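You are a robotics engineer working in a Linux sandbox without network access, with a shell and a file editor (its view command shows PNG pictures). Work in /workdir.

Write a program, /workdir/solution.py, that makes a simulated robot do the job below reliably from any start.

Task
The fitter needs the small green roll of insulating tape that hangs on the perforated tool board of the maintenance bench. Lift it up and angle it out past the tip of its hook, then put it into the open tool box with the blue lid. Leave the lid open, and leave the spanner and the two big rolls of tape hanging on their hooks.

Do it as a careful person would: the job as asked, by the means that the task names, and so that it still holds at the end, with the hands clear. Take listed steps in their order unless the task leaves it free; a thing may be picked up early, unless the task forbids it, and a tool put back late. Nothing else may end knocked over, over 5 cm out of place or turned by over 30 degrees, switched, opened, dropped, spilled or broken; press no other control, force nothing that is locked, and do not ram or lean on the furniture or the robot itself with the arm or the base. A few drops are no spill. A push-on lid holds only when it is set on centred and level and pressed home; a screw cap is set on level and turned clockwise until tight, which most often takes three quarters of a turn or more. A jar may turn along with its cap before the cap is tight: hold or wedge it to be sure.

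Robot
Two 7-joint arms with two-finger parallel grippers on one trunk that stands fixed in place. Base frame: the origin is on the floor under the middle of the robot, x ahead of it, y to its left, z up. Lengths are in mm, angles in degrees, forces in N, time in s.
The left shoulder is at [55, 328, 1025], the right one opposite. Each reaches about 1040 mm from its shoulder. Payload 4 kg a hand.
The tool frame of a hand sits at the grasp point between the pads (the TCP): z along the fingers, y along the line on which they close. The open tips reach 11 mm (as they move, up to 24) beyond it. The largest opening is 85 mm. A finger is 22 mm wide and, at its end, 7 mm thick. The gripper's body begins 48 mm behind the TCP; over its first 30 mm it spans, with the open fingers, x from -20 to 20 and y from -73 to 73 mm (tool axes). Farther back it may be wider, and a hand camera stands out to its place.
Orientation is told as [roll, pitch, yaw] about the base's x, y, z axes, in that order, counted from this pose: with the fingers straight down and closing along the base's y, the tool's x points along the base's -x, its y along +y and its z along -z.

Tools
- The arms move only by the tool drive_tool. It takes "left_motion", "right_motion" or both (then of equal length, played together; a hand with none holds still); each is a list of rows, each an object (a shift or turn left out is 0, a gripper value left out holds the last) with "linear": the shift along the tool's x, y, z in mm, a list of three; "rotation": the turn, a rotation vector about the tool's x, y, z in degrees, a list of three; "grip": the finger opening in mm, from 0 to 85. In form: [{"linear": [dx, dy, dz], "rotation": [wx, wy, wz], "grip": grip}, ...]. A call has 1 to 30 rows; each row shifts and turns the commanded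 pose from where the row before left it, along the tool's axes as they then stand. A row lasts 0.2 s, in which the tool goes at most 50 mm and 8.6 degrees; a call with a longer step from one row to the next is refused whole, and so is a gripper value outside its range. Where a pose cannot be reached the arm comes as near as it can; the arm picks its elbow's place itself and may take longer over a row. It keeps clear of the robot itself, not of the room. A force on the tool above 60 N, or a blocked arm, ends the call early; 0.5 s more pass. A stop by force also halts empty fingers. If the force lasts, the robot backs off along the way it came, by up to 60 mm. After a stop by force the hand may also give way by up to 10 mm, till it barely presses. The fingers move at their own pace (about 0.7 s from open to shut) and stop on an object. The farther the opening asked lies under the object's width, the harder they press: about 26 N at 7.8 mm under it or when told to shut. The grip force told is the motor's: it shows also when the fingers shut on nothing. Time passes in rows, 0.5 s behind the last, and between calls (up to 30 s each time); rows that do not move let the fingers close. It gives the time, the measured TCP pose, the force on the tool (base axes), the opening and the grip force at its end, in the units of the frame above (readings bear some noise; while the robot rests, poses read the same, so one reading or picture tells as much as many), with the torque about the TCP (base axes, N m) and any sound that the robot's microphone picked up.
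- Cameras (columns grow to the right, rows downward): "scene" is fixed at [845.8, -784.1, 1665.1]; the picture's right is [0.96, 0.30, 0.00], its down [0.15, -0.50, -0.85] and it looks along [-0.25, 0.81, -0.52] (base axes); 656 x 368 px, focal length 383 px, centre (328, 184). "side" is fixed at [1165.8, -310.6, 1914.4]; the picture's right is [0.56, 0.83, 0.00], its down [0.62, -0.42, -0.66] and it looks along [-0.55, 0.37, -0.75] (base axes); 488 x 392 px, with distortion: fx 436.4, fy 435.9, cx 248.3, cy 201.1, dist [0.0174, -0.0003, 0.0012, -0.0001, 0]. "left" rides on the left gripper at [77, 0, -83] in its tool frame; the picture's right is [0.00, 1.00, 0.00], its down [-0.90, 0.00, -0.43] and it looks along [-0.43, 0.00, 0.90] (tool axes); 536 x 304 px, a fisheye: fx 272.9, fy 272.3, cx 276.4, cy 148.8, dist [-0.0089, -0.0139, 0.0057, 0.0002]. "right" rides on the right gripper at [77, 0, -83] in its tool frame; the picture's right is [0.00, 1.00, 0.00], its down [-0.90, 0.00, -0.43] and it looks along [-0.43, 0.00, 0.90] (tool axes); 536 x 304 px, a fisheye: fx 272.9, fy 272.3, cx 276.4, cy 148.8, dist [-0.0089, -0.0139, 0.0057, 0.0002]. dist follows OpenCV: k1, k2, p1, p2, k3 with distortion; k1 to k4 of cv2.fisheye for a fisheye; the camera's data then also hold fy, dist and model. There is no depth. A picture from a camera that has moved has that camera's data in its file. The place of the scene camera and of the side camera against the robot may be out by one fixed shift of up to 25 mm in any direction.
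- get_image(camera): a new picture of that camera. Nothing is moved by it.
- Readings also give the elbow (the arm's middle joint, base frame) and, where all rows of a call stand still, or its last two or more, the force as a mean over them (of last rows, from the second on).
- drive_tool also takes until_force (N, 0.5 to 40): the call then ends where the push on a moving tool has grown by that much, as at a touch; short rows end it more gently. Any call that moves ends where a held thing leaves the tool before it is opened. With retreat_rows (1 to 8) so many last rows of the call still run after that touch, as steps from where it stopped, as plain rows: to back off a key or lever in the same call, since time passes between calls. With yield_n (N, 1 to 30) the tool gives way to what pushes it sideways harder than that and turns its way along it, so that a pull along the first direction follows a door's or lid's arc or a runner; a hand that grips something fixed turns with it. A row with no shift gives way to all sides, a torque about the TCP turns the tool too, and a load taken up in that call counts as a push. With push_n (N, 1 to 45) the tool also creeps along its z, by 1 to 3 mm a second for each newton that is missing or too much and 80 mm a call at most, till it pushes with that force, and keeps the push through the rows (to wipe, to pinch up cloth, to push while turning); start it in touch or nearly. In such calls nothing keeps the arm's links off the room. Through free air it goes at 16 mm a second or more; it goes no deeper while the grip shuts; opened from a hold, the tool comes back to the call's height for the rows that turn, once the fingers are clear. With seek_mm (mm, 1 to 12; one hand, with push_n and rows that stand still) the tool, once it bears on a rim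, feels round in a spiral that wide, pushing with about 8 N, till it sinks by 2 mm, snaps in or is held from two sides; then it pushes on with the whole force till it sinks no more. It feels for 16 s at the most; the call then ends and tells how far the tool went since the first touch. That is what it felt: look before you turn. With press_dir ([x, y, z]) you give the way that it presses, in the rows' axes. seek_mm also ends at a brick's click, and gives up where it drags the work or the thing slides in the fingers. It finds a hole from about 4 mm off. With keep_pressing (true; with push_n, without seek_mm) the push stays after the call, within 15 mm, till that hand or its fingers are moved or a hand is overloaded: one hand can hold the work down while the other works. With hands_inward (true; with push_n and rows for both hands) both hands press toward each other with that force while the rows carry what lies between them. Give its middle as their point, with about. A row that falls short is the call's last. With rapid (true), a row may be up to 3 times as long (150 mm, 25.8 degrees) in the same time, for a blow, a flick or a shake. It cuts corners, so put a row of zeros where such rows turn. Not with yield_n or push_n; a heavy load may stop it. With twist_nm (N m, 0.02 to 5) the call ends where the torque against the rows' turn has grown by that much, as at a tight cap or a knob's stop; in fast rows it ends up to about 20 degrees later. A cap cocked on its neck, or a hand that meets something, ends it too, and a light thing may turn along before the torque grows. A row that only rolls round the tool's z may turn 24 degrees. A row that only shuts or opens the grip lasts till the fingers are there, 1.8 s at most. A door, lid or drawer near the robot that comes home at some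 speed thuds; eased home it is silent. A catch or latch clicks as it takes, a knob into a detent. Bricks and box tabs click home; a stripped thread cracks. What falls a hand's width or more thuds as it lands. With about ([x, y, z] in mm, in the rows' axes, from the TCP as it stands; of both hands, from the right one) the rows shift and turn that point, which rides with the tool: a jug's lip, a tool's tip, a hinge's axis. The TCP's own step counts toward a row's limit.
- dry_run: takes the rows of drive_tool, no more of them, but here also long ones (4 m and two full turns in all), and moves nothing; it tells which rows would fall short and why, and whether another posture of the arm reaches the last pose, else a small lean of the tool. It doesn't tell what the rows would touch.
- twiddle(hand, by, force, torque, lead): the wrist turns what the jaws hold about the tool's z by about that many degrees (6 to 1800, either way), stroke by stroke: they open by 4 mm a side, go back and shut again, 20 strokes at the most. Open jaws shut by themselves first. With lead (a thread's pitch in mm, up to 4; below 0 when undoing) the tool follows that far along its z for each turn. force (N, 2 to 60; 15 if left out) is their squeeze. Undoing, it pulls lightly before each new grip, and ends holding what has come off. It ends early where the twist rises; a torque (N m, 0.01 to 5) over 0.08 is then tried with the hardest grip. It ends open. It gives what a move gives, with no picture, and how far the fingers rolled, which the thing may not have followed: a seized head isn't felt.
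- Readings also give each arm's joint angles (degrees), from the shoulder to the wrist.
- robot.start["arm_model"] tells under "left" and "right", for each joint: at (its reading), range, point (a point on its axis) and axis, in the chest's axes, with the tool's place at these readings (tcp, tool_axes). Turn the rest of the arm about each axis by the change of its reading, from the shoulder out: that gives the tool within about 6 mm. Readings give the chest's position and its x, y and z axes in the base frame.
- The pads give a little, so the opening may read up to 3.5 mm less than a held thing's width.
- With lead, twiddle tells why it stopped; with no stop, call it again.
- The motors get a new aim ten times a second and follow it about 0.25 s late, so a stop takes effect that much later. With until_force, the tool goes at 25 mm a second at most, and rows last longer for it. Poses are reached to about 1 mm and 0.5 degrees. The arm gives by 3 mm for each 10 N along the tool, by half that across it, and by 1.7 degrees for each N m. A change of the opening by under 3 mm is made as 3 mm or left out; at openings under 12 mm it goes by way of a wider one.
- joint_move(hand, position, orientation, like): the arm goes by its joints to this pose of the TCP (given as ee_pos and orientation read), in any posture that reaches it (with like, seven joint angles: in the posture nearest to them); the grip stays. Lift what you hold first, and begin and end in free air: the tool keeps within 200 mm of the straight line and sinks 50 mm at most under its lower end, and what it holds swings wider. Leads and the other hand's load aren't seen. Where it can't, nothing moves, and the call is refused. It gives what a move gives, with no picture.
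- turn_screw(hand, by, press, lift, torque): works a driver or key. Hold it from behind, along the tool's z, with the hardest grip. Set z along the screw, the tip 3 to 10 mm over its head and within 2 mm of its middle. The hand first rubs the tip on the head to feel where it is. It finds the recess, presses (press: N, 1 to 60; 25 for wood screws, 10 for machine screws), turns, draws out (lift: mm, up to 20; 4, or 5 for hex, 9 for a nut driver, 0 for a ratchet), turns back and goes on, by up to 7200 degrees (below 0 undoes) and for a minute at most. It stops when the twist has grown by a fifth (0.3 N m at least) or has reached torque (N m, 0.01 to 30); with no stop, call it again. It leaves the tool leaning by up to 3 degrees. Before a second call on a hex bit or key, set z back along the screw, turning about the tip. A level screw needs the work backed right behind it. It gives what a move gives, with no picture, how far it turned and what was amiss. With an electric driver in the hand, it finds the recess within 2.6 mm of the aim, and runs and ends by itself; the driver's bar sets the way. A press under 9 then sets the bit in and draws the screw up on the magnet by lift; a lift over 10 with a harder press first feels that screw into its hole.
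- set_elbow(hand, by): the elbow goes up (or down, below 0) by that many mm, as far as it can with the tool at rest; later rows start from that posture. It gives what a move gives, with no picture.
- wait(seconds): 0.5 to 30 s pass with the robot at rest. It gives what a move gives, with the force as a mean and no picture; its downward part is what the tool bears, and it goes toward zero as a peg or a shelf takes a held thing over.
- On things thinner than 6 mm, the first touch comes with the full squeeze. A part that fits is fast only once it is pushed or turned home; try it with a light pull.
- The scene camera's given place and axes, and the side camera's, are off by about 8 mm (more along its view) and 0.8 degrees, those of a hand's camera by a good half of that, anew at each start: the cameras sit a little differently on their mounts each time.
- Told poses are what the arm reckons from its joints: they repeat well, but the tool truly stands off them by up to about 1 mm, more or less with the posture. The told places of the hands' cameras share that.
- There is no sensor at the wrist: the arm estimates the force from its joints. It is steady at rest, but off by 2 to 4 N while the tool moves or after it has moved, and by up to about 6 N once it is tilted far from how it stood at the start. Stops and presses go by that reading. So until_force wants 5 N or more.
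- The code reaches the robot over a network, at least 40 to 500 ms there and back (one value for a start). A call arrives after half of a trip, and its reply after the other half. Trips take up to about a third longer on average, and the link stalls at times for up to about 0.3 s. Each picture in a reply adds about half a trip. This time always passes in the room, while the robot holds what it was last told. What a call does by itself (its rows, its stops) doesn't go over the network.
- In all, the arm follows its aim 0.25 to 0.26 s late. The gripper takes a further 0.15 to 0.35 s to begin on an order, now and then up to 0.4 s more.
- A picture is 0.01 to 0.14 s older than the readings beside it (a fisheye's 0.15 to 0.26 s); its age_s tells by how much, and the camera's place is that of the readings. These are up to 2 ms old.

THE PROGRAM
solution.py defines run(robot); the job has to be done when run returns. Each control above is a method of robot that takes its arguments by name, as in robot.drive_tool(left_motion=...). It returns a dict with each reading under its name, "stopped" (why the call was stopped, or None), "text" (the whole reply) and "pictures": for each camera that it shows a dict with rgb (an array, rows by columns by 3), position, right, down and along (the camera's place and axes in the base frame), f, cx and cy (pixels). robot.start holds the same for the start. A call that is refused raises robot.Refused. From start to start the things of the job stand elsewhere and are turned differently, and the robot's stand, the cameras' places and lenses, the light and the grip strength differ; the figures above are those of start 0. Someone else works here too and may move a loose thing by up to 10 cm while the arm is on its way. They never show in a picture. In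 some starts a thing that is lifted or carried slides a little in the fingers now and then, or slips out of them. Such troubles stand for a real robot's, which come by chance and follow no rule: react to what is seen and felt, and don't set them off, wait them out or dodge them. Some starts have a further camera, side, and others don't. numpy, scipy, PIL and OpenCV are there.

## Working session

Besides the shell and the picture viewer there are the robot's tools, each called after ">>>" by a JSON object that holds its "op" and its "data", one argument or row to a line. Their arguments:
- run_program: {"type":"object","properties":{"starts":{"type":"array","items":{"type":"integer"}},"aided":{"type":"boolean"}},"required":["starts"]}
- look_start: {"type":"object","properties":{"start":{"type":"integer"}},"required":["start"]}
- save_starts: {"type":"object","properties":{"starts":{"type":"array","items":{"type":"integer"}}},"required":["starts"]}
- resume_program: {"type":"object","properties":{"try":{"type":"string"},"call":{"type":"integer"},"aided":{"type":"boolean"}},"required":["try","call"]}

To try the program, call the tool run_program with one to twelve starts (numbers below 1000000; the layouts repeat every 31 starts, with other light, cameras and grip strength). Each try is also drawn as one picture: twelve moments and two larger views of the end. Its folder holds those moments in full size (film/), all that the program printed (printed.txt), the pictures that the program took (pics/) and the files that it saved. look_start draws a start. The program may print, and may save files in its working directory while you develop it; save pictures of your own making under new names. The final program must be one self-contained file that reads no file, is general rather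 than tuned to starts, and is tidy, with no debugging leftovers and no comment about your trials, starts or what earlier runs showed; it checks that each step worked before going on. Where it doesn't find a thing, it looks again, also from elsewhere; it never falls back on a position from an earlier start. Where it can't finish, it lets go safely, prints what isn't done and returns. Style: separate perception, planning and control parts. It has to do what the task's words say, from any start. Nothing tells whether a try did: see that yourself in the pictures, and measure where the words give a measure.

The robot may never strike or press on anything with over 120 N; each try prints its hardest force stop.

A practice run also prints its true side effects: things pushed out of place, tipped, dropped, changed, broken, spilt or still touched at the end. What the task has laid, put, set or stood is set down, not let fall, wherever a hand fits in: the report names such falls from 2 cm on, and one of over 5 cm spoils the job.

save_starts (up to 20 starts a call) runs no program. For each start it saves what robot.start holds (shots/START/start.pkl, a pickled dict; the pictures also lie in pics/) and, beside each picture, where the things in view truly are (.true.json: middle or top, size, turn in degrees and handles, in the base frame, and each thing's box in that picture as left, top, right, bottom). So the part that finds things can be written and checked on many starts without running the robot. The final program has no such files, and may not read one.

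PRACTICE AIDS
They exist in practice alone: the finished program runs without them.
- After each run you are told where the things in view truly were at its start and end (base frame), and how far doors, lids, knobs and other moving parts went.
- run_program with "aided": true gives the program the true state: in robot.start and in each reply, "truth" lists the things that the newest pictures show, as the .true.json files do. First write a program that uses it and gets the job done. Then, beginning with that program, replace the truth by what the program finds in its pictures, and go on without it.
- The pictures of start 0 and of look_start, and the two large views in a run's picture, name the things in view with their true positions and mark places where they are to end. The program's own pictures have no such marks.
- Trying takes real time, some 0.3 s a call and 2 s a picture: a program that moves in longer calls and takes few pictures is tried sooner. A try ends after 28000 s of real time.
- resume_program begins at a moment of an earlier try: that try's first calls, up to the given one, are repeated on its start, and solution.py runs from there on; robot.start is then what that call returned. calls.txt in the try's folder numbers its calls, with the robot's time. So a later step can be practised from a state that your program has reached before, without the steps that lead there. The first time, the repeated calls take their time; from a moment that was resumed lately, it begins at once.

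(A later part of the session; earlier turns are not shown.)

```bash
cd /workdir && ls && cat build.sh && wc -l src/*.py && cat src/a_base.py src/b_see.py
```

```text
build.sh
calib.py
calib2.py
calib3.py
calibD.pkl
debug.py
dev.py
droptest.py
exp1.py
exp2.py
expcommon.py
feas.py
kin.py
m0.txt
m1.txt
mock.py
mont.py
noside.py
old
pics
runs
shots
showlog.py
sol.py
solution.py
src
start0
surv0.pkl
surv1.pkl
t1.py
t2.py
t3.py
t4.py
t5.py
t6.py
tlift.py
tmove.py
tshow.py
tsurvey.py
view
#!/bin/bash
cd /workdir; cat src/[a-e]_*.py > sol.py; cat sol.py "$@" > solution.py
  143 src/a_base.py
  449 src/b_see.py
  497 src/c_plan.py
   62 src/d_control.py
  447 src/e_job.py
 1598 total
"""Take the green roll of tape off its hook and lay it into the open tool box.

Parts: known shapes, perception, planning, control, and the job that joins them.
Lengths are in mm, angles in degrees, places in the robot's base frame.
"""
import itertools
from dataclasses import dataclass, replace

import cv2
import numpy as np
from scipy import ndimage, optimize
from scipy.spatial.transform import Rotation

# ------------------------------------------------------------------ geometry

HANDS = ("left", "right")
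UP = np.array([0.0, 0.0, 1.0])
FINGERS_DOWN = np.diag([-1.0, 1.0, -1.0])


class Trouble(Exception):
    """A step did not work out."""


class Refusal(Trouble):
    """The robot would not take an order; nothing has moved."""


def unit(v):
    v = np.asarray(v, float)
    return v / np.linalg.norm(v, axis=-1, keepdims=True)


def turn(axis, degrees):
    return Rotation.from_rotvec(np.radians(degrees) * unit(axis)).as_matrix()


def wrapped(degrees):
    return (degrees + 180.0) % 360.0 - 180.0


def grid(*values):
    return np.array(list(itertools.product(*values)), float)


@dataclass
class Pose:
    """A place and three axes (the columns of R)."""
    p: np.ndarray
    R: np.ndarray

    @staticmethod
    def upright(p, yaw):
        return Pose(np.asarray(p, float), turn(UP, yaw))

    @property
    def yaw(self):
        return np.degrees(np.arctan2(self.R[1, 0], self.R[0, 0]))

    @property
    def level_row(self):
        """x, y and yaw, as an array of one row."""
        return np.array([[*self.p[:2], self.yaw]])

    def __matmul__(self, other):
        return Pose(self.to_base(other.p), self.R @ other.R)

    def inverse(self):
        return Pose(-self.p @ self.R, self.R.T)

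    def to_base(self, points):
        return np.asarray(points, float) @ self.R.T + self.p

    def to_local(self, points):
        return (np.asarray(points, float) - self.p) @ self.R

    def shifted(self, by):
        return Pose(self.p + by, self.R)

    def turn_to(self, other):
        """The rotation vector, in own axes and degrees, that leads to the other pose."""
        return Rotation.from_matrix(self.R.T @ other.R).as_rotvec(degrees=True)

    def line_to(self, other, step, angle):
        """Evenly spaced poses up to the other one, no farther apart than step and angle."""
        shift, spin = other.p - self.p, self.turn_to(other)
        count = int(max(np.linalg.norm(shift) / step, np.linalg.norm(spin) / angle)) + 1
        return [Pose(self.p + s * shift,
                     self.R @ Rotation.from_rotvec(s * spin, degrees=True).as_matrix())
                for s in np.arange(1, count + 1) / count]


# -------------------------------------------------------------- known shapes

ROLL_RADIUS, CORE_RADIUS, ROLL_HALF_WIDTH = 31.0, 20.3, 9.5

# The bench frame lies on the bench top under the hanging roll: x along the board, y into it.
BENCH_HEIGHT, HOOK_OVER_BENCH = 820.0, 400.0
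BENCH_TOP = ((-490, -675, -820), (1400, 85, 0))
BENCH_FITTINGS = (
    ((-458, 36, 0), (1400, 85, 1100)),       # board and posts
    ((-440, 15, 40), (1400, 40, 190)),       # cable duct and air pipe
    ((-430, -180, 690), (1400, 90, 1100)),   # shelf with cartons
    ((-18, -20, 570), (18, 40, 610)),        # the spanner's hook
    ((330, -45, 330), (1400, 40, 620)),      # the big rolls and further hooks
    ((560, -685, 0), (1400, 0, 250)),        # the fitter's tools
)
AIR_PIPE = ((-400, 56, 160), (1100, 56, 160))
# The way off the hook, for the roll's middle: out from the board, up, and the tilt of its axis.
UNHOOKING = ((0, 13, 0), (10, 14, 7), (20, 16, 17), (30, 21, 20), (42, 30, 20), (62, 42, 20))

# The box frame lies under the middle of the box: x along it, y toward the hinge.
BOX_HALF_LENGTH, BOX_HALF_WIDTH, BOX_HEIGHT, BOX_WALL, BOX_FLOOR = 200.0, 100.0, 123.0, 6.0, 5.0
# The lid frame lies on the hinge: y toward the lid's free edge, z into its hollow.
LID = Pose(np.array([0.0, 106.0, 124.0]), turn([1, 0, 0], 75.0))
# The lid's shell tapers: half its length, its lower and its free edge, at some depths.
LID_SECTIONS = ((200, 4, 208, 0), (199, 5, 207, -40), (190, 14, 198, -54))
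LID_PARTS = (
    ((-202, 0, -58), (202, 210, 2)),         # shell
    ((-130, 200, -30), (130, 218, 20)),      # latches
    ((-90, 85, -86), (90, 130, -50)),        # handle
)

KEEP_OUT = (
    ((-110, -420, 0), (130, 420, 745)),              # the robot's beam
    ((-90, -35, 745), (-10, 35, 1500)),              # its mast
    ((-90, -85, 1460), (85, 85, 1620)),              # its head
    ((-2000, -2000, 1780), (2000, 2000, 3000)),      # overhead
    ((-2000, -2000, 0), (-180, 2000, 3000)),         # behind
    ((-2000, -2000, 0), (2000, -950, 3000)),         # far to the right
    ((-2000, 950, 0), (2000, 2000, 3000)),           # far to the left
)
WRIST = np.array([0.0, 0.0, -310.0])   # in the tool frame
# Balls (x, y, z, radius) around a hand, in the tool frame.
HAND_BALLS = np.array(
    [(0, 0, z, 44) for z in (-270, -235, -200, -165, -130, -98)]
    + [(54, -24, -162, 30), (54, 24, -162, 30), (80, 0, -90, 28), (-55, 0, -110, 26)]
    + [(0, side * y, z, r) for side in (-1, 1) for y, z, r in ((50, -66, 26), (48, -38, 20))],
    float)
FINGER_BALLS = np.array([(0, side * 45, z, 12) for side in (-1, 1) for z in (-12, 6)], float)
FINGERTIP_REACH, PAD_HALF_WIDTH = 19.0, 11.0   # from the TCP, with the roll between the pads
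OPEN_TIP_REACH, PAD_LENGTH, PAD_THICKNESS = 11.0, 37.5, 3.0
PAD_BEVEL = np.array([2.0, 0.0, 1.5])          # how far the pads' outline lies inside these


# ---------------------------------------------------------------- perception

GREEN, LID_BLUE = 0.28, 0.42   # least colour strengths of the roll and of the lid


class View:
    """A picture with its camera's model, and maps of how green, blue and light it is."""

    def __init__(self, picture, robot_balls=None):
        axes = np.c_[picture["right"], picture["down"], picture["along"]]
        self.camera = Pose(np.array(picture["position"], float),
                           Rotation.from_matrix(axes).as_matrix())
        self.focal = np.array([picture["f"], picture.get("fy", picture["f"])], float)
        self.middle = np.array([picture["cx"], picture["cy"]], float)
        self.fisheye = picture.get("model") == "fisheye"
        self.lens = np.array(picture.get("dist", np.zeros(5)), float)
        self.colour = cv2.GaussianBlur(np.asarray(picture["rgb"], np.float32), (0, 0), 0.7)
        self.size = np.array(self.colour.shape[1::-1])
        level = np.log(self.colour + 12)
        pixels = level[::4, ::4].reshape(-1, 3)
        greyish = pixels[(np.ptp(pixels, axis=1) < 0.2) & (pixels[:, 1] > 4)]
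        if len(greyish) > 100:
            level -= np.median(greyish - greyish[:, 1:2], axis=0)
        red, green, blue = level.transpose(2, 0, 1)
        self.green = green - np.maximum(red, blue)
        self.blue = blue - (red + green) / 2
        self.light = level.mean(2)
        self.free = np.ones(self.green.shape, np.float32)
        if robot_balls is not None:
            self.hide(*robot_balls)

    def hide(self, middles, radii):
        """Mark the part of the picture that the robot takes up."""
        rays = self.ray_grid(4)
        toward = middles - self.camera.p
        distance = np.linalg.norm(toward, axis=1)
        apart = distance > radii + 5
        widths = np.sqrt(1 - (radii[apart] / distance[apart]) ** 2)
        free = (rays @ unit(toward[apart]).T < widths).all(-1).astype(np.float32)
        self.free = cv2.resize(free, tuple(self.size.tolist()), interpolation=cv2.INTER_NEAREST)

    def ray_grid(self, step):
        columns, rows = np.meshgrid(*(np.arange(step / 2, n, step) for n in self.size))
        return self.rays(np.c_[columns.ravel(), rows.ravel()]).reshape(*rows.shape, 3)

    def project(self, points):
        return self.project_local(self.camera.to_local(points))

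    def project_local(self, points):
        """Pixels of points in the camera's frame; far off the picture for those behind it."""
        side, depth, k = points[..., :2], points[..., 2:], self.lens
        if self.fisheye:
            radius = np.linalg.norm(side, axis=-1, keepdims=True) + 1e-9
            angle = np.minimum(np.arctan2(radius, depth), 1.6)
            a2 = angle * angle
            flat = side / radius * angle * (1 + a2 * (k[0] + a2 * (k[1] + a2 * (k[2] + a2 * k[3]))))
        else:
            flat = np.clip(side / np.maximum(depth, 1e-3), -2, 2)
            r2 = (flat ** 2).sum(-1, keepdims=True)
            skew = k[[3, 2]]
            flat = (flat * (1 + r2 * (k[0] + r2 * (k[1] + r2 * k[4])) + 2 * (flat @ skew)[..., None])
                    + r2 * skew)
        return flat * self.focal + self.middle

    def rays(self, pixels):
        flat = ((np.asarray(pixels, float) - self.middle) / self.focal).reshape(-1, 1, 2)
        undistort = cv2.fisheye.undistortPoints if self.fisheye else cv2.undistortPoints
        flat = undistort(flat, np.eye(3), self.lens)[:, 0]
        return unit(np.c_[flat, np.ones(len(flat))] @ self.camera.R.T)

    @staticmethod
    def sample(image, pixels):
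        """The image's values at the pixels; 0 outside of it."""
        values = ndimage.map_coordinates(image, pixels.reshape(-1, 2).T[::-1], order=1)
        return values.reshape(pixels.shape[:-1])

    def scale_at(self, point):
        """Pixels per mm."""
        return self.focal[0] / np.linalg.norm(point - self.camera.p)

    def at_height(self, pixel, height):
        """Where a pixel's ray meets a level plane, or None."""
        ray = self.rays([pixel])[0]
        distance = (height - self.camera.p[2]) / ray[2] if abs(ray[2]) > 0.05 else -1
        return self.camera.p + distance * ray if distance > 0 else None


def grid_search(score, start, spans, rounds):
    """Maximise score (of many parameter rows at once) on ever finer grids."""
    best, spans = np.array(start, float), np.array(spans, float)
    steps = grid(*[np.linspace(-1, 1, 9)] * len(best))
    steps = steps[np.argsort(np.abs(steps).sum(1))]
    for _ in range(rounds):
        tries = best + steps * spans
        best = tries[np.argmax(score(tries, spans))]
        spans = spans * 0.4
    return best


def outward_normals(pixels, ahead, inner):
    """Unit normals of edges that run from pixels to ahead, pointing away from inner."""
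    normals = unit((ahead - pixels)[:, ::-1] * [1, -1] + 1e-9)
    return normals * np.sign(((pixels - inner) * normals).sum(1, keepdims=True))


# -- the hand camera's true place

def camera_shift(view, tool, opening):
    """How far the hand camera sits off its told place (tool frame), judged by the open pads."""
    x, front, back = PAD_HALF_WIDTH, OPEN_TIP_REACH, OPEN_TIP_REACH - PAD_LENGTH
    share = np.linspace(0.12, 0.88, 10)[:, None]
    points, normals = [], []
    for side in (-1, 1):
        face, rear = side * opening / 2, side * (opening / 2 + PAD_THICKNESS)
        corners = np.array([(-x, face, back), (-x, face, front), (x, face, front),
                            (x, rear, front), (x, rear, back)])
        corners = view.camera.to_local(tool.to_base(corners))
        inner = view.project_local(corners.mean(0))
        for a, b, count in zip(corners, corners[1:], (10, 10, 5, 10)):
            edge = a + (share if count == 10 else np.linspace(0.2, 0.9, count)[:, None]) * (b - a)
            points.append(edge)
            normals.append(outward_normals(view.project_local(edge),
                                           view.project_local(edge + unit(b - a)), inner))
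    points, normals = np.concatenate(points), np.concatenate(normals)

    def darker_inside(shifts, reach):
        pixels = view.project_local(points - shifts[:, None])
        step = (view.sample(view.light, pixels + reach * normals)
                - view.sample(view.light, pixels - reach * normals))
        return np.tanh(step / 0.5).mean(1)

    shifts = grid(range(-10, 11), range(-10, 11), range(-20, 21, 2))
    best = shifts[np.argmax(darker_inside(shifts, 1.8))]
    best = grid_search(lambda tries, _: darker_inside(tries, 1.2), best, (1.5, 1.5, 3), 3)
    if darker_inside(best[None], 1.8)[0] < 0.25:
        return None
    return tool.R.T @ view.camera.R @ best - PAD_BEVEL


# -- the roll

@dataclass
class Roll:
    centre: np.ndarray
    axis: np.ndarray


def green_patches(view):
    """Middle pixel, diameter and mask of each green patch."""
    labels, _ = ndimage.label(cv2.dilate((view.green > GREEN).astype(np.uint8), np.ones((3, 3))))
    patches = []
    for number, box in enumerate(ndimage.find_objects(labels), 1):
        mask = (labels == number) & (view.green > GREEN)
        if mask[box].sum() >= 25:
            middle, radius = cv2.minEnclosingCircle(cv2.findNonZero(mask.astype(np.uint8)))
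            patches.append((np.array(middle), 2 * radius, mask))
    return patches


def roll_sightings(view, height):
    """Places at that height where a green patch could be the roll, with its size against
    the roll's."""
    found = []
    for pixel, diameter, _ in green_patches(view):
        place = view.at_height(pixel, height)
        if place is not None:
            slant = 1.0 if view.fisheye else view.rays([pixel])[0] @ view.camera.R[:, 2]
            expected = 2 * ROLL_RADIUS * view.scale_at(place) / slant ** 1.5
            found.append((place, diameter / expected))
    return found


def green_outline(view, mask):
    """Rays through the edge of a green patch, to a fraction of a pixel."""
    contours, _ = cv2.findContours(mask.astype(np.uint8), cv2.RETR_LIST, cv2.CHAIN_APPROX_NONE)
    pixels = np.concatenate(contours)[:, 0].astype(float)
    pixels = pixels[((pixels > 3) & (pixels < view.size - 4)).all(1)][::2]
    smooth = cv2.GaussianBlur(mask.astype(np.float32), (0, 0), 2)
    normals = -unit(np.stack([view.sample(g, pixels) for g in np.gradient(smooth)[::-1]], 1) + 1e-9)
    across = pixels[:, None] + np.linspace(-3, 4, 15)[:, None] * normals[:, None]
    red, green, blue = view.colour.transpose(2, 0, 1)
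    profile = view.sample(green - (red + blue) / 2, across)
    inside, outside = profile[:, :2].mean(1, keepdims=True), profile[:, -2:].mean(1, keepdims=True)
    covered = np.clip((profile - outside) / np.maximum(inside - outside, 1), 0, 1).mean(1)
    return view.rays(pixels + (7.5 * covered - 3.25)[:, None] * normals)


def fit_roll(view, near, reach, axis=None, axis_doubt=30.0):
    """The roll's pose from its outline and its core, within reach of a place; or None.
    The axis found points away from the camera."""
    toward = unit(near - view.camera.p)
    patches = [(diameter, view.rays([pixel])[0], mask) for pixel, diameter, mask in green_patches(view)
               if np.linalg.norm(view.camera.p + view.rays([pixel])[0]
                                 * np.linalg.norm(near - view.camera.p) - near) < reach]
    if not patches:
        return None
    diameter, toward, mask = max(patches, key=lambda patch: patch[0])
    for _, ray, part in patches:
        if np.linalg.norm(ray - toward) * view.focal[0] < 0.8 * diameter:
            mask = mask | part
    if diameter < 25:
        return None
    across = unit(np.cross(toward, view.camera.R[:, 0]))
    frame = Pose(view.camera.p, np.c_[np.cross(across, toward), across, toward])
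    rays = green_outline(view, mask) @ frame.R
    flat = rays[:, :2] / rays[:, 2:]
    angles = np.linspace(0, 2 * np.pi, 72, endpoint=False)
    circle = np.c_[np.cos(angles), np.sin(angles)]

    def axes_of(guess):
        return Rotation.from_rotvec([guess[3], guess[4], 0], degrees=True).as_matrix()

    def misses(guess):
        """How far each edge point lies from the outline or from the core's rim, in mm."""
        centre, axes = guess[:3], axes_of(guess)
        ring, half = centre + ROLL_RADIUS * circle @ axes[:, :2].T, ROLL_HALF_WIDTH * axes[:, 2]
        rims = np.r_[ring - half, ring + half]
        support = (rims[:, :2] / rims[:, 2:] @ circle.T).max(0)
        outer = (flat @ circle.T - support).max(1) * centre[2]
        face = centre - half
        on_face = rays * (face @ axes[:, 2] / np.maximum(rays @ axes[:, 2], 0.05))[:, None] - face
        inner = np.linalg.norm(on_face, axis=1) - CORE_RADIUS
        return np.where(np.abs(inner) < np.abs(outer), inner, outer)

    expected = None if axis is None else frame.R.T @ axis * np.sign(axis @ toward)

    def residuals(guess):
        lean = np.zeros(3) if axis is None else axes_of(guess)[:, 2] - expected
        return np.r_[misses(guess), np.degrees(lean) / axis_doubt]

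    distance = 2.06 * ROLL_RADIUS * view.focal[0] / diameter
    limits = (-30, -30, 0.65 * distance, -120, -120), (30, 30, 1.3 * distance, 120, 120)
    starts = [(0, 0, distance, *(tilt * circle[k])) for tilt in (25, 65) for k in range(0, 72, 12)]
    if axis is not None:
        spin = unit(np.cross([0, 0, 1], expected) + 1e-9) * np.degrees(np.arccos(expected[2]))
        starts = [(0, 0, distance, *spin[:2]), (*frame.to_local(near), *spin[:2])]

    def refined(guess, loss):
        return optimize.least_squares(residuals, np.clip(guess, *limits), bounds=limits,
                                      loss=loss, f_scale=0.6, max_nfev=25)

    fits = [refined(refined(start, "soft_l1").x, "cauchy") for start in starts]
    best = min(fits, key=lambda fit: fit.cost).x
    roll = Roll(frame.to_base(best[:3]), frame.R @ axes_of(best)[:, 2])
    agreeing = np.mean(np.abs(misses(best)) < 1.0 + 0.003 * best[2])
    return roll if agreeing > 0.55 and np.linalg.norm(roll.centre - near) < reach else None


def loose_sightings(views, world):
    """Places on the bench or in the box where the views show something like the roll."""
    found = sorted(((abs(size - 1), k, place) for k, view in enumerate(views)
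                    for place, size in roll_sightings(view, world.bench.p[2] + 15)
                    if 0.4 < size < 1.6 and world.inside_bench(place) > -30), key=lambda e: e[:2])
    places = []
    for _, _, place in found:
        if all(np.linalg.norm(place - other) > 80 for other in places):
            places.append(place)
    return places


def resting(roll, sense, height):
    """The roll with its axis in the given sense, laid exactly flat where it nearly is."""
    axis = roll.axis * np.sign(roll.axis @ sense)
    if abs(axis[2]) > 0.97 and roll.centre[2] < height + 22:
        return Roll(np.r_[roll.centre[:2], height + ROLL_HALF_WIDTH], np.sign(axis[2]) * UP)
    return Roll(roll.centre, axis)


# -- the bench

def pipe_heading(view, bench_place):
    """The board's heading for a roll over that place, and how well the blue pipe agrees."""
    tries = grid(np.arange(0, 360, 0.5), range(-36, 37, 6))
    along = np.c_[np.cos(np.radians(tries[:, 0])), np.sin(np.radians(tries[:, 0])), 0 * tries[:, 0]]
    inward = np.cross(UP, along)
    facing = inward @ (bench_place - view.camera.p) > 0
    tries, along, inward = tries[facing], along[facing, None], inward[facing, None]
    x, y, z = np.linspace(*AIR_PIPE, 60).T[:, :, None]
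    pipe = bench_place + x * along + (y + tries[:, 1, None, None]) * inward + z * UP
    blue = np.clip(view.blue, 0, 1.2)
    aside = 16 * inward + 16 * UP
    ridge = view.sample(blue, view.project(pipe)) - np.maximum(
        view.sample(blue, view.project(pipe + aside)), view.sample(blue, view.project(pipe - aside)))
    scores = np.maximum(ridge, 0).sum(1)
    return tries[np.argmax(scores), 0], scores.max()


def find_bench(views):
    """The bench frame from the hanging roll and the air pipe under it, or None."""
    found = []
    for view in views:
        for place, size in roll_sightings(view, BENCH_HEIGHT + HOOK_OVER_BENCH):
            if 0.7 < size < 1.4:
                place = place - HOOK_OVER_BENCH * UP
                found.append((place, *pipe_heading(view, place)))
    found = [entry for entry in found if entry[2] > 3]
    if not found:
        return None
    best_place, best_heading, _ = max(found, key=lambda entry: entry[2])
    places, headings, weights = zip(*[
        (place, wrapped(heading - best_heading), score) for place, heading, score in found
        if np.linalg.norm(place - best_place) < 120 and abs(wrapped(heading - best_heading)) < 8])
    return Pose.upright(np.mean(places, 0), best_heading + np.average(headings, weights=weights))


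# -- the tool box

def placed(points, tries, height):
    """Points of the box frame for each row (x, y, yaw) of tries."""
    cos, sin = np.cos(np.radians(tries[:, 2:])), np.sin(np.radians(tries[:, 2:]))
    x, y, z = points.T
    return np.stack([tries[:, :1] + cos * x - sin * y, tries[:, 1:2] + sin * x + cos * y,
                     height + z + 0 * cos], -1)


def surface(low, high, step):
    """Points on a block's faces, and the outward area vector that each stands for."""
    low, high = np.array(low, float), np.array(high, float)
    counts = np.ceil((high - low) / step)
    cell = (high - low) / counts
    points, areas = [], []
    for axis in range(3):
        for sign, level in ((-1, low[axis]), (1, high[axis])):
            face = grid(*[[level] if k == axis else low[k] + cell[k] * (np.arange(counts[k]) + 0.5)
                          for k in range(3)])
            points.append(face)
            areas.append(np.tile(sign * np.eye(3)[axis] * cell.prod() / cell[axis], (len(face), 1)))
    return np.concatenate(points), np.concatenate(areas)


def box_cover(view, tries, height, step):
    """For each try, the seen area (in lids) that agrees with a blue lid on a dark body,
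    less the area that does not."""
    blue = np.clip((view.blue - LID_BLUE) / 0.15, -1, 1)
    lid_like = np.where(blue > 0, blue, blue * view.free)
    dark = np.clip((np.percentile(view.light, 35) - view.light) / 0.2, -1, 1)
    body_like = np.where(blue > 0, 0.0, np.where(dark > 0, 0.15, 0.6) * dark) * view.free
    lid_points, lid_areas = surface((-195, 8, -50), (195, 204, 0), step)
    body = surface((-BOX_HALF_LENGTH, -BOX_HALF_WIDTH, 0),
                   (BOX_HALF_LENGTH, BOX_HALF_WIDTH, BOX_HEIGHT), 2 * step)
    total = 0.0
    for (points, areas), evidence in (((LID.to_base(lid_points), lid_areas @ LID.R.T), lid_like),
                                      (body, body_like)):
        spots = placed(points, tries, height)
        facing = (placed(areas, tries * [0, 0, 1], 0) * unit(view.camera.p - spots)).sum(-1)
        total += (np.maximum(facing, 0) * view.sample(evidence, view.project(spots))).sum(1)
    return total / (400 * 200)


def box_leads(views, bench):
    """Poses, searched all over the bench top, that the colours speak for: those of all the
    views together, and those of each fixed camera."""
    height = bench.p[2]
    (x0, y0, _), (_, y1, _) = BENCH_TOP
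    places = bench.to_base(grid(np.arange(x0 + 40, 600, 45), np.arange(y0 + 40, y1 - 100, 45), [0]))
    tries = np.array([(x, y, yaw) for x, y, _ in places for yaw in range(0, 360, 12)])
    covers = {view: np.concatenate([box_cover(view, part, height, 80)
                                    for part in np.array_split(tries, 8)]) for view in views}
    for judges in [views] + [[view] for view in views if not view.fisheye]:
        def score(rows, _):
            return sum(box_cover(view, rows, height, 45) for view in judges)

        scores = sum(covers[view] for view in judges)
        for _ in range(4):
            lead = tries[np.argmax(scores)]
            scores[(np.linalg.norm(tries[:, :2] - lead[:2], axis=1) < 110)
                   & (np.abs(wrapped(tries[:, 2] - lead[2])) < 30)] = -np.inf
            x, y, yaw = grid_search(score, lead, (50, 50, 12), 2)
            yield Pose.upright([x, y, height], yaw)


def lid_outline(view, box):
    """Points (box frame) on the lid's outline as the view sees it, and their normals in pixels."""
    cuts = [(0, 0.12), (0.12, 0)]
    corners = LID.to_base([
        (sx * half * (1 - cut_x / 2), y + np.sign(106 - y) * 100 * cut_y, z)
        for half, low, high, z in LID_SECTIONS for y in (low, high) for sx in (-1, 1)
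        for cut_x, cut_y in cuts])
    rays = unit(box.to_base(corners) - view.camera.p)
    toward = unit(rays.mean(0))
    across = unit(np.cross(toward, view.camera.R[:, 0]))
    flat = rays @ np.c_[np.cross(across, toward), across] / np.maximum(rays @ toward, 0.05)[:, None]
    hull = corners[cv2.convexHull(flat.astype(np.float32), returnPoints=False)[:, 0]]
    points, ahead = [], []
    for a, b in zip(hull, np.roll(hull, -1, 0)):
        count = int(np.linalg.norm(b - a) / 9) + 1
        edge = a + ((np.arange(count) + 0.5) / count)[:, None] * (b - a)
        points.append(edge)
        ahead.append(edge + unit(b - a))
    points, ahead = np.concatenate(points), np.concatenate(ahead)
    inner = 0.97 * points + 0.03 * corners.mean(0)
    return points, outward_normals(*(view.project(box.to_base(p)) for p in (points, ahead, inner)))


def lid_edges(view, tries, height, reach):
    """Per try and point of the lid's outline: how much bluer it is inside than outside."""
    x, y, yaw = tries[0]
    points, normals = lid_outline(view, Pose.upright([x, y, height], yaw))
    pixels = view.project(placed(points, tries, height))
    smooth = cv2.GaussianBlur(np.clip(view.blue, 0.1, 0.8), (0, 0), 0.5 * reach)
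    inside, outside = pixels - reach * normals, pixels + reach * normals
    seen = view.sample(view.free, inside) * view.sample(view.free, outside)
    return seen * (view.sample(smooth, inside) - view.sample(smooth, outside))


def lid_seen(view, box):
    """The share of the lid's outline that the view shows where this pose would have it."""
    return np.mean(lid_edges(view, box.level_row, box.p[2], 2.5) > 0.15)


def fit_box(view, box, span):
    """The box's pose refined by the lid's outline, and the share of it that was seen."""
    height = box.p[2]
    scale = view.scale_at((box @ LID).p + 100 * UP)

    def score(tries, spans):
        return lid_edges(view, tries, height, max(1.5, 0.4 * spans[0] * scale)).mean(1)

    x, y, yaw = grid_search(score, box.level_row[0], (span, span, span / 5), 5)
    box = Pose.upright([x, y, height], yaw)
    return box, lid_seen(view, box)


def find_box(views, bench):
    """The box's pose that best fits the lid's outline and the colours; or None."""
    views = [view for view in views if bench.to_local(view.camera.p)[1] < 30]

    def merit(fits):
        return sum(2 * seen ** 2 + box_cover(view, box.level_row, box.p[2], 45)[0]
                   for view, (box, seen) in zip(views, fits))

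    fits = max(([fit_box(view, lead, 50) for view in views] for lead in box_leads(views, bench)),
               key=merit)
    good = [(box, seen) for box, seen in fits if seen > 0.3]
    if not good:
        return None
    boxes, weights = zip(*good)
    place = np.average([box.p for box in boxes], 0, weights)
    return Pose.upright(place, Pose(place, np.average([box.R for box in boxes], 0, weights)).yaw)


def moved_box(view, before):
    """Where a fixed camera sees the box now, if that is clearly not as before; else None."""
    now, seen = max((fit_box(view, before, span) for span in (30, 110)), key=lambda fit: fit[1])
    ends = [(-BOX_HALF_LENGTH, 0, 0), (BOX_HALF_LENGTH, 0, 0)]
    shift = np.linalg.norm(now.to_base(ends) - before.to_base(ends), axis=1).max()
    return now if shift > 8 and seen > lid_seen(view, before) + 0.07 else None
```

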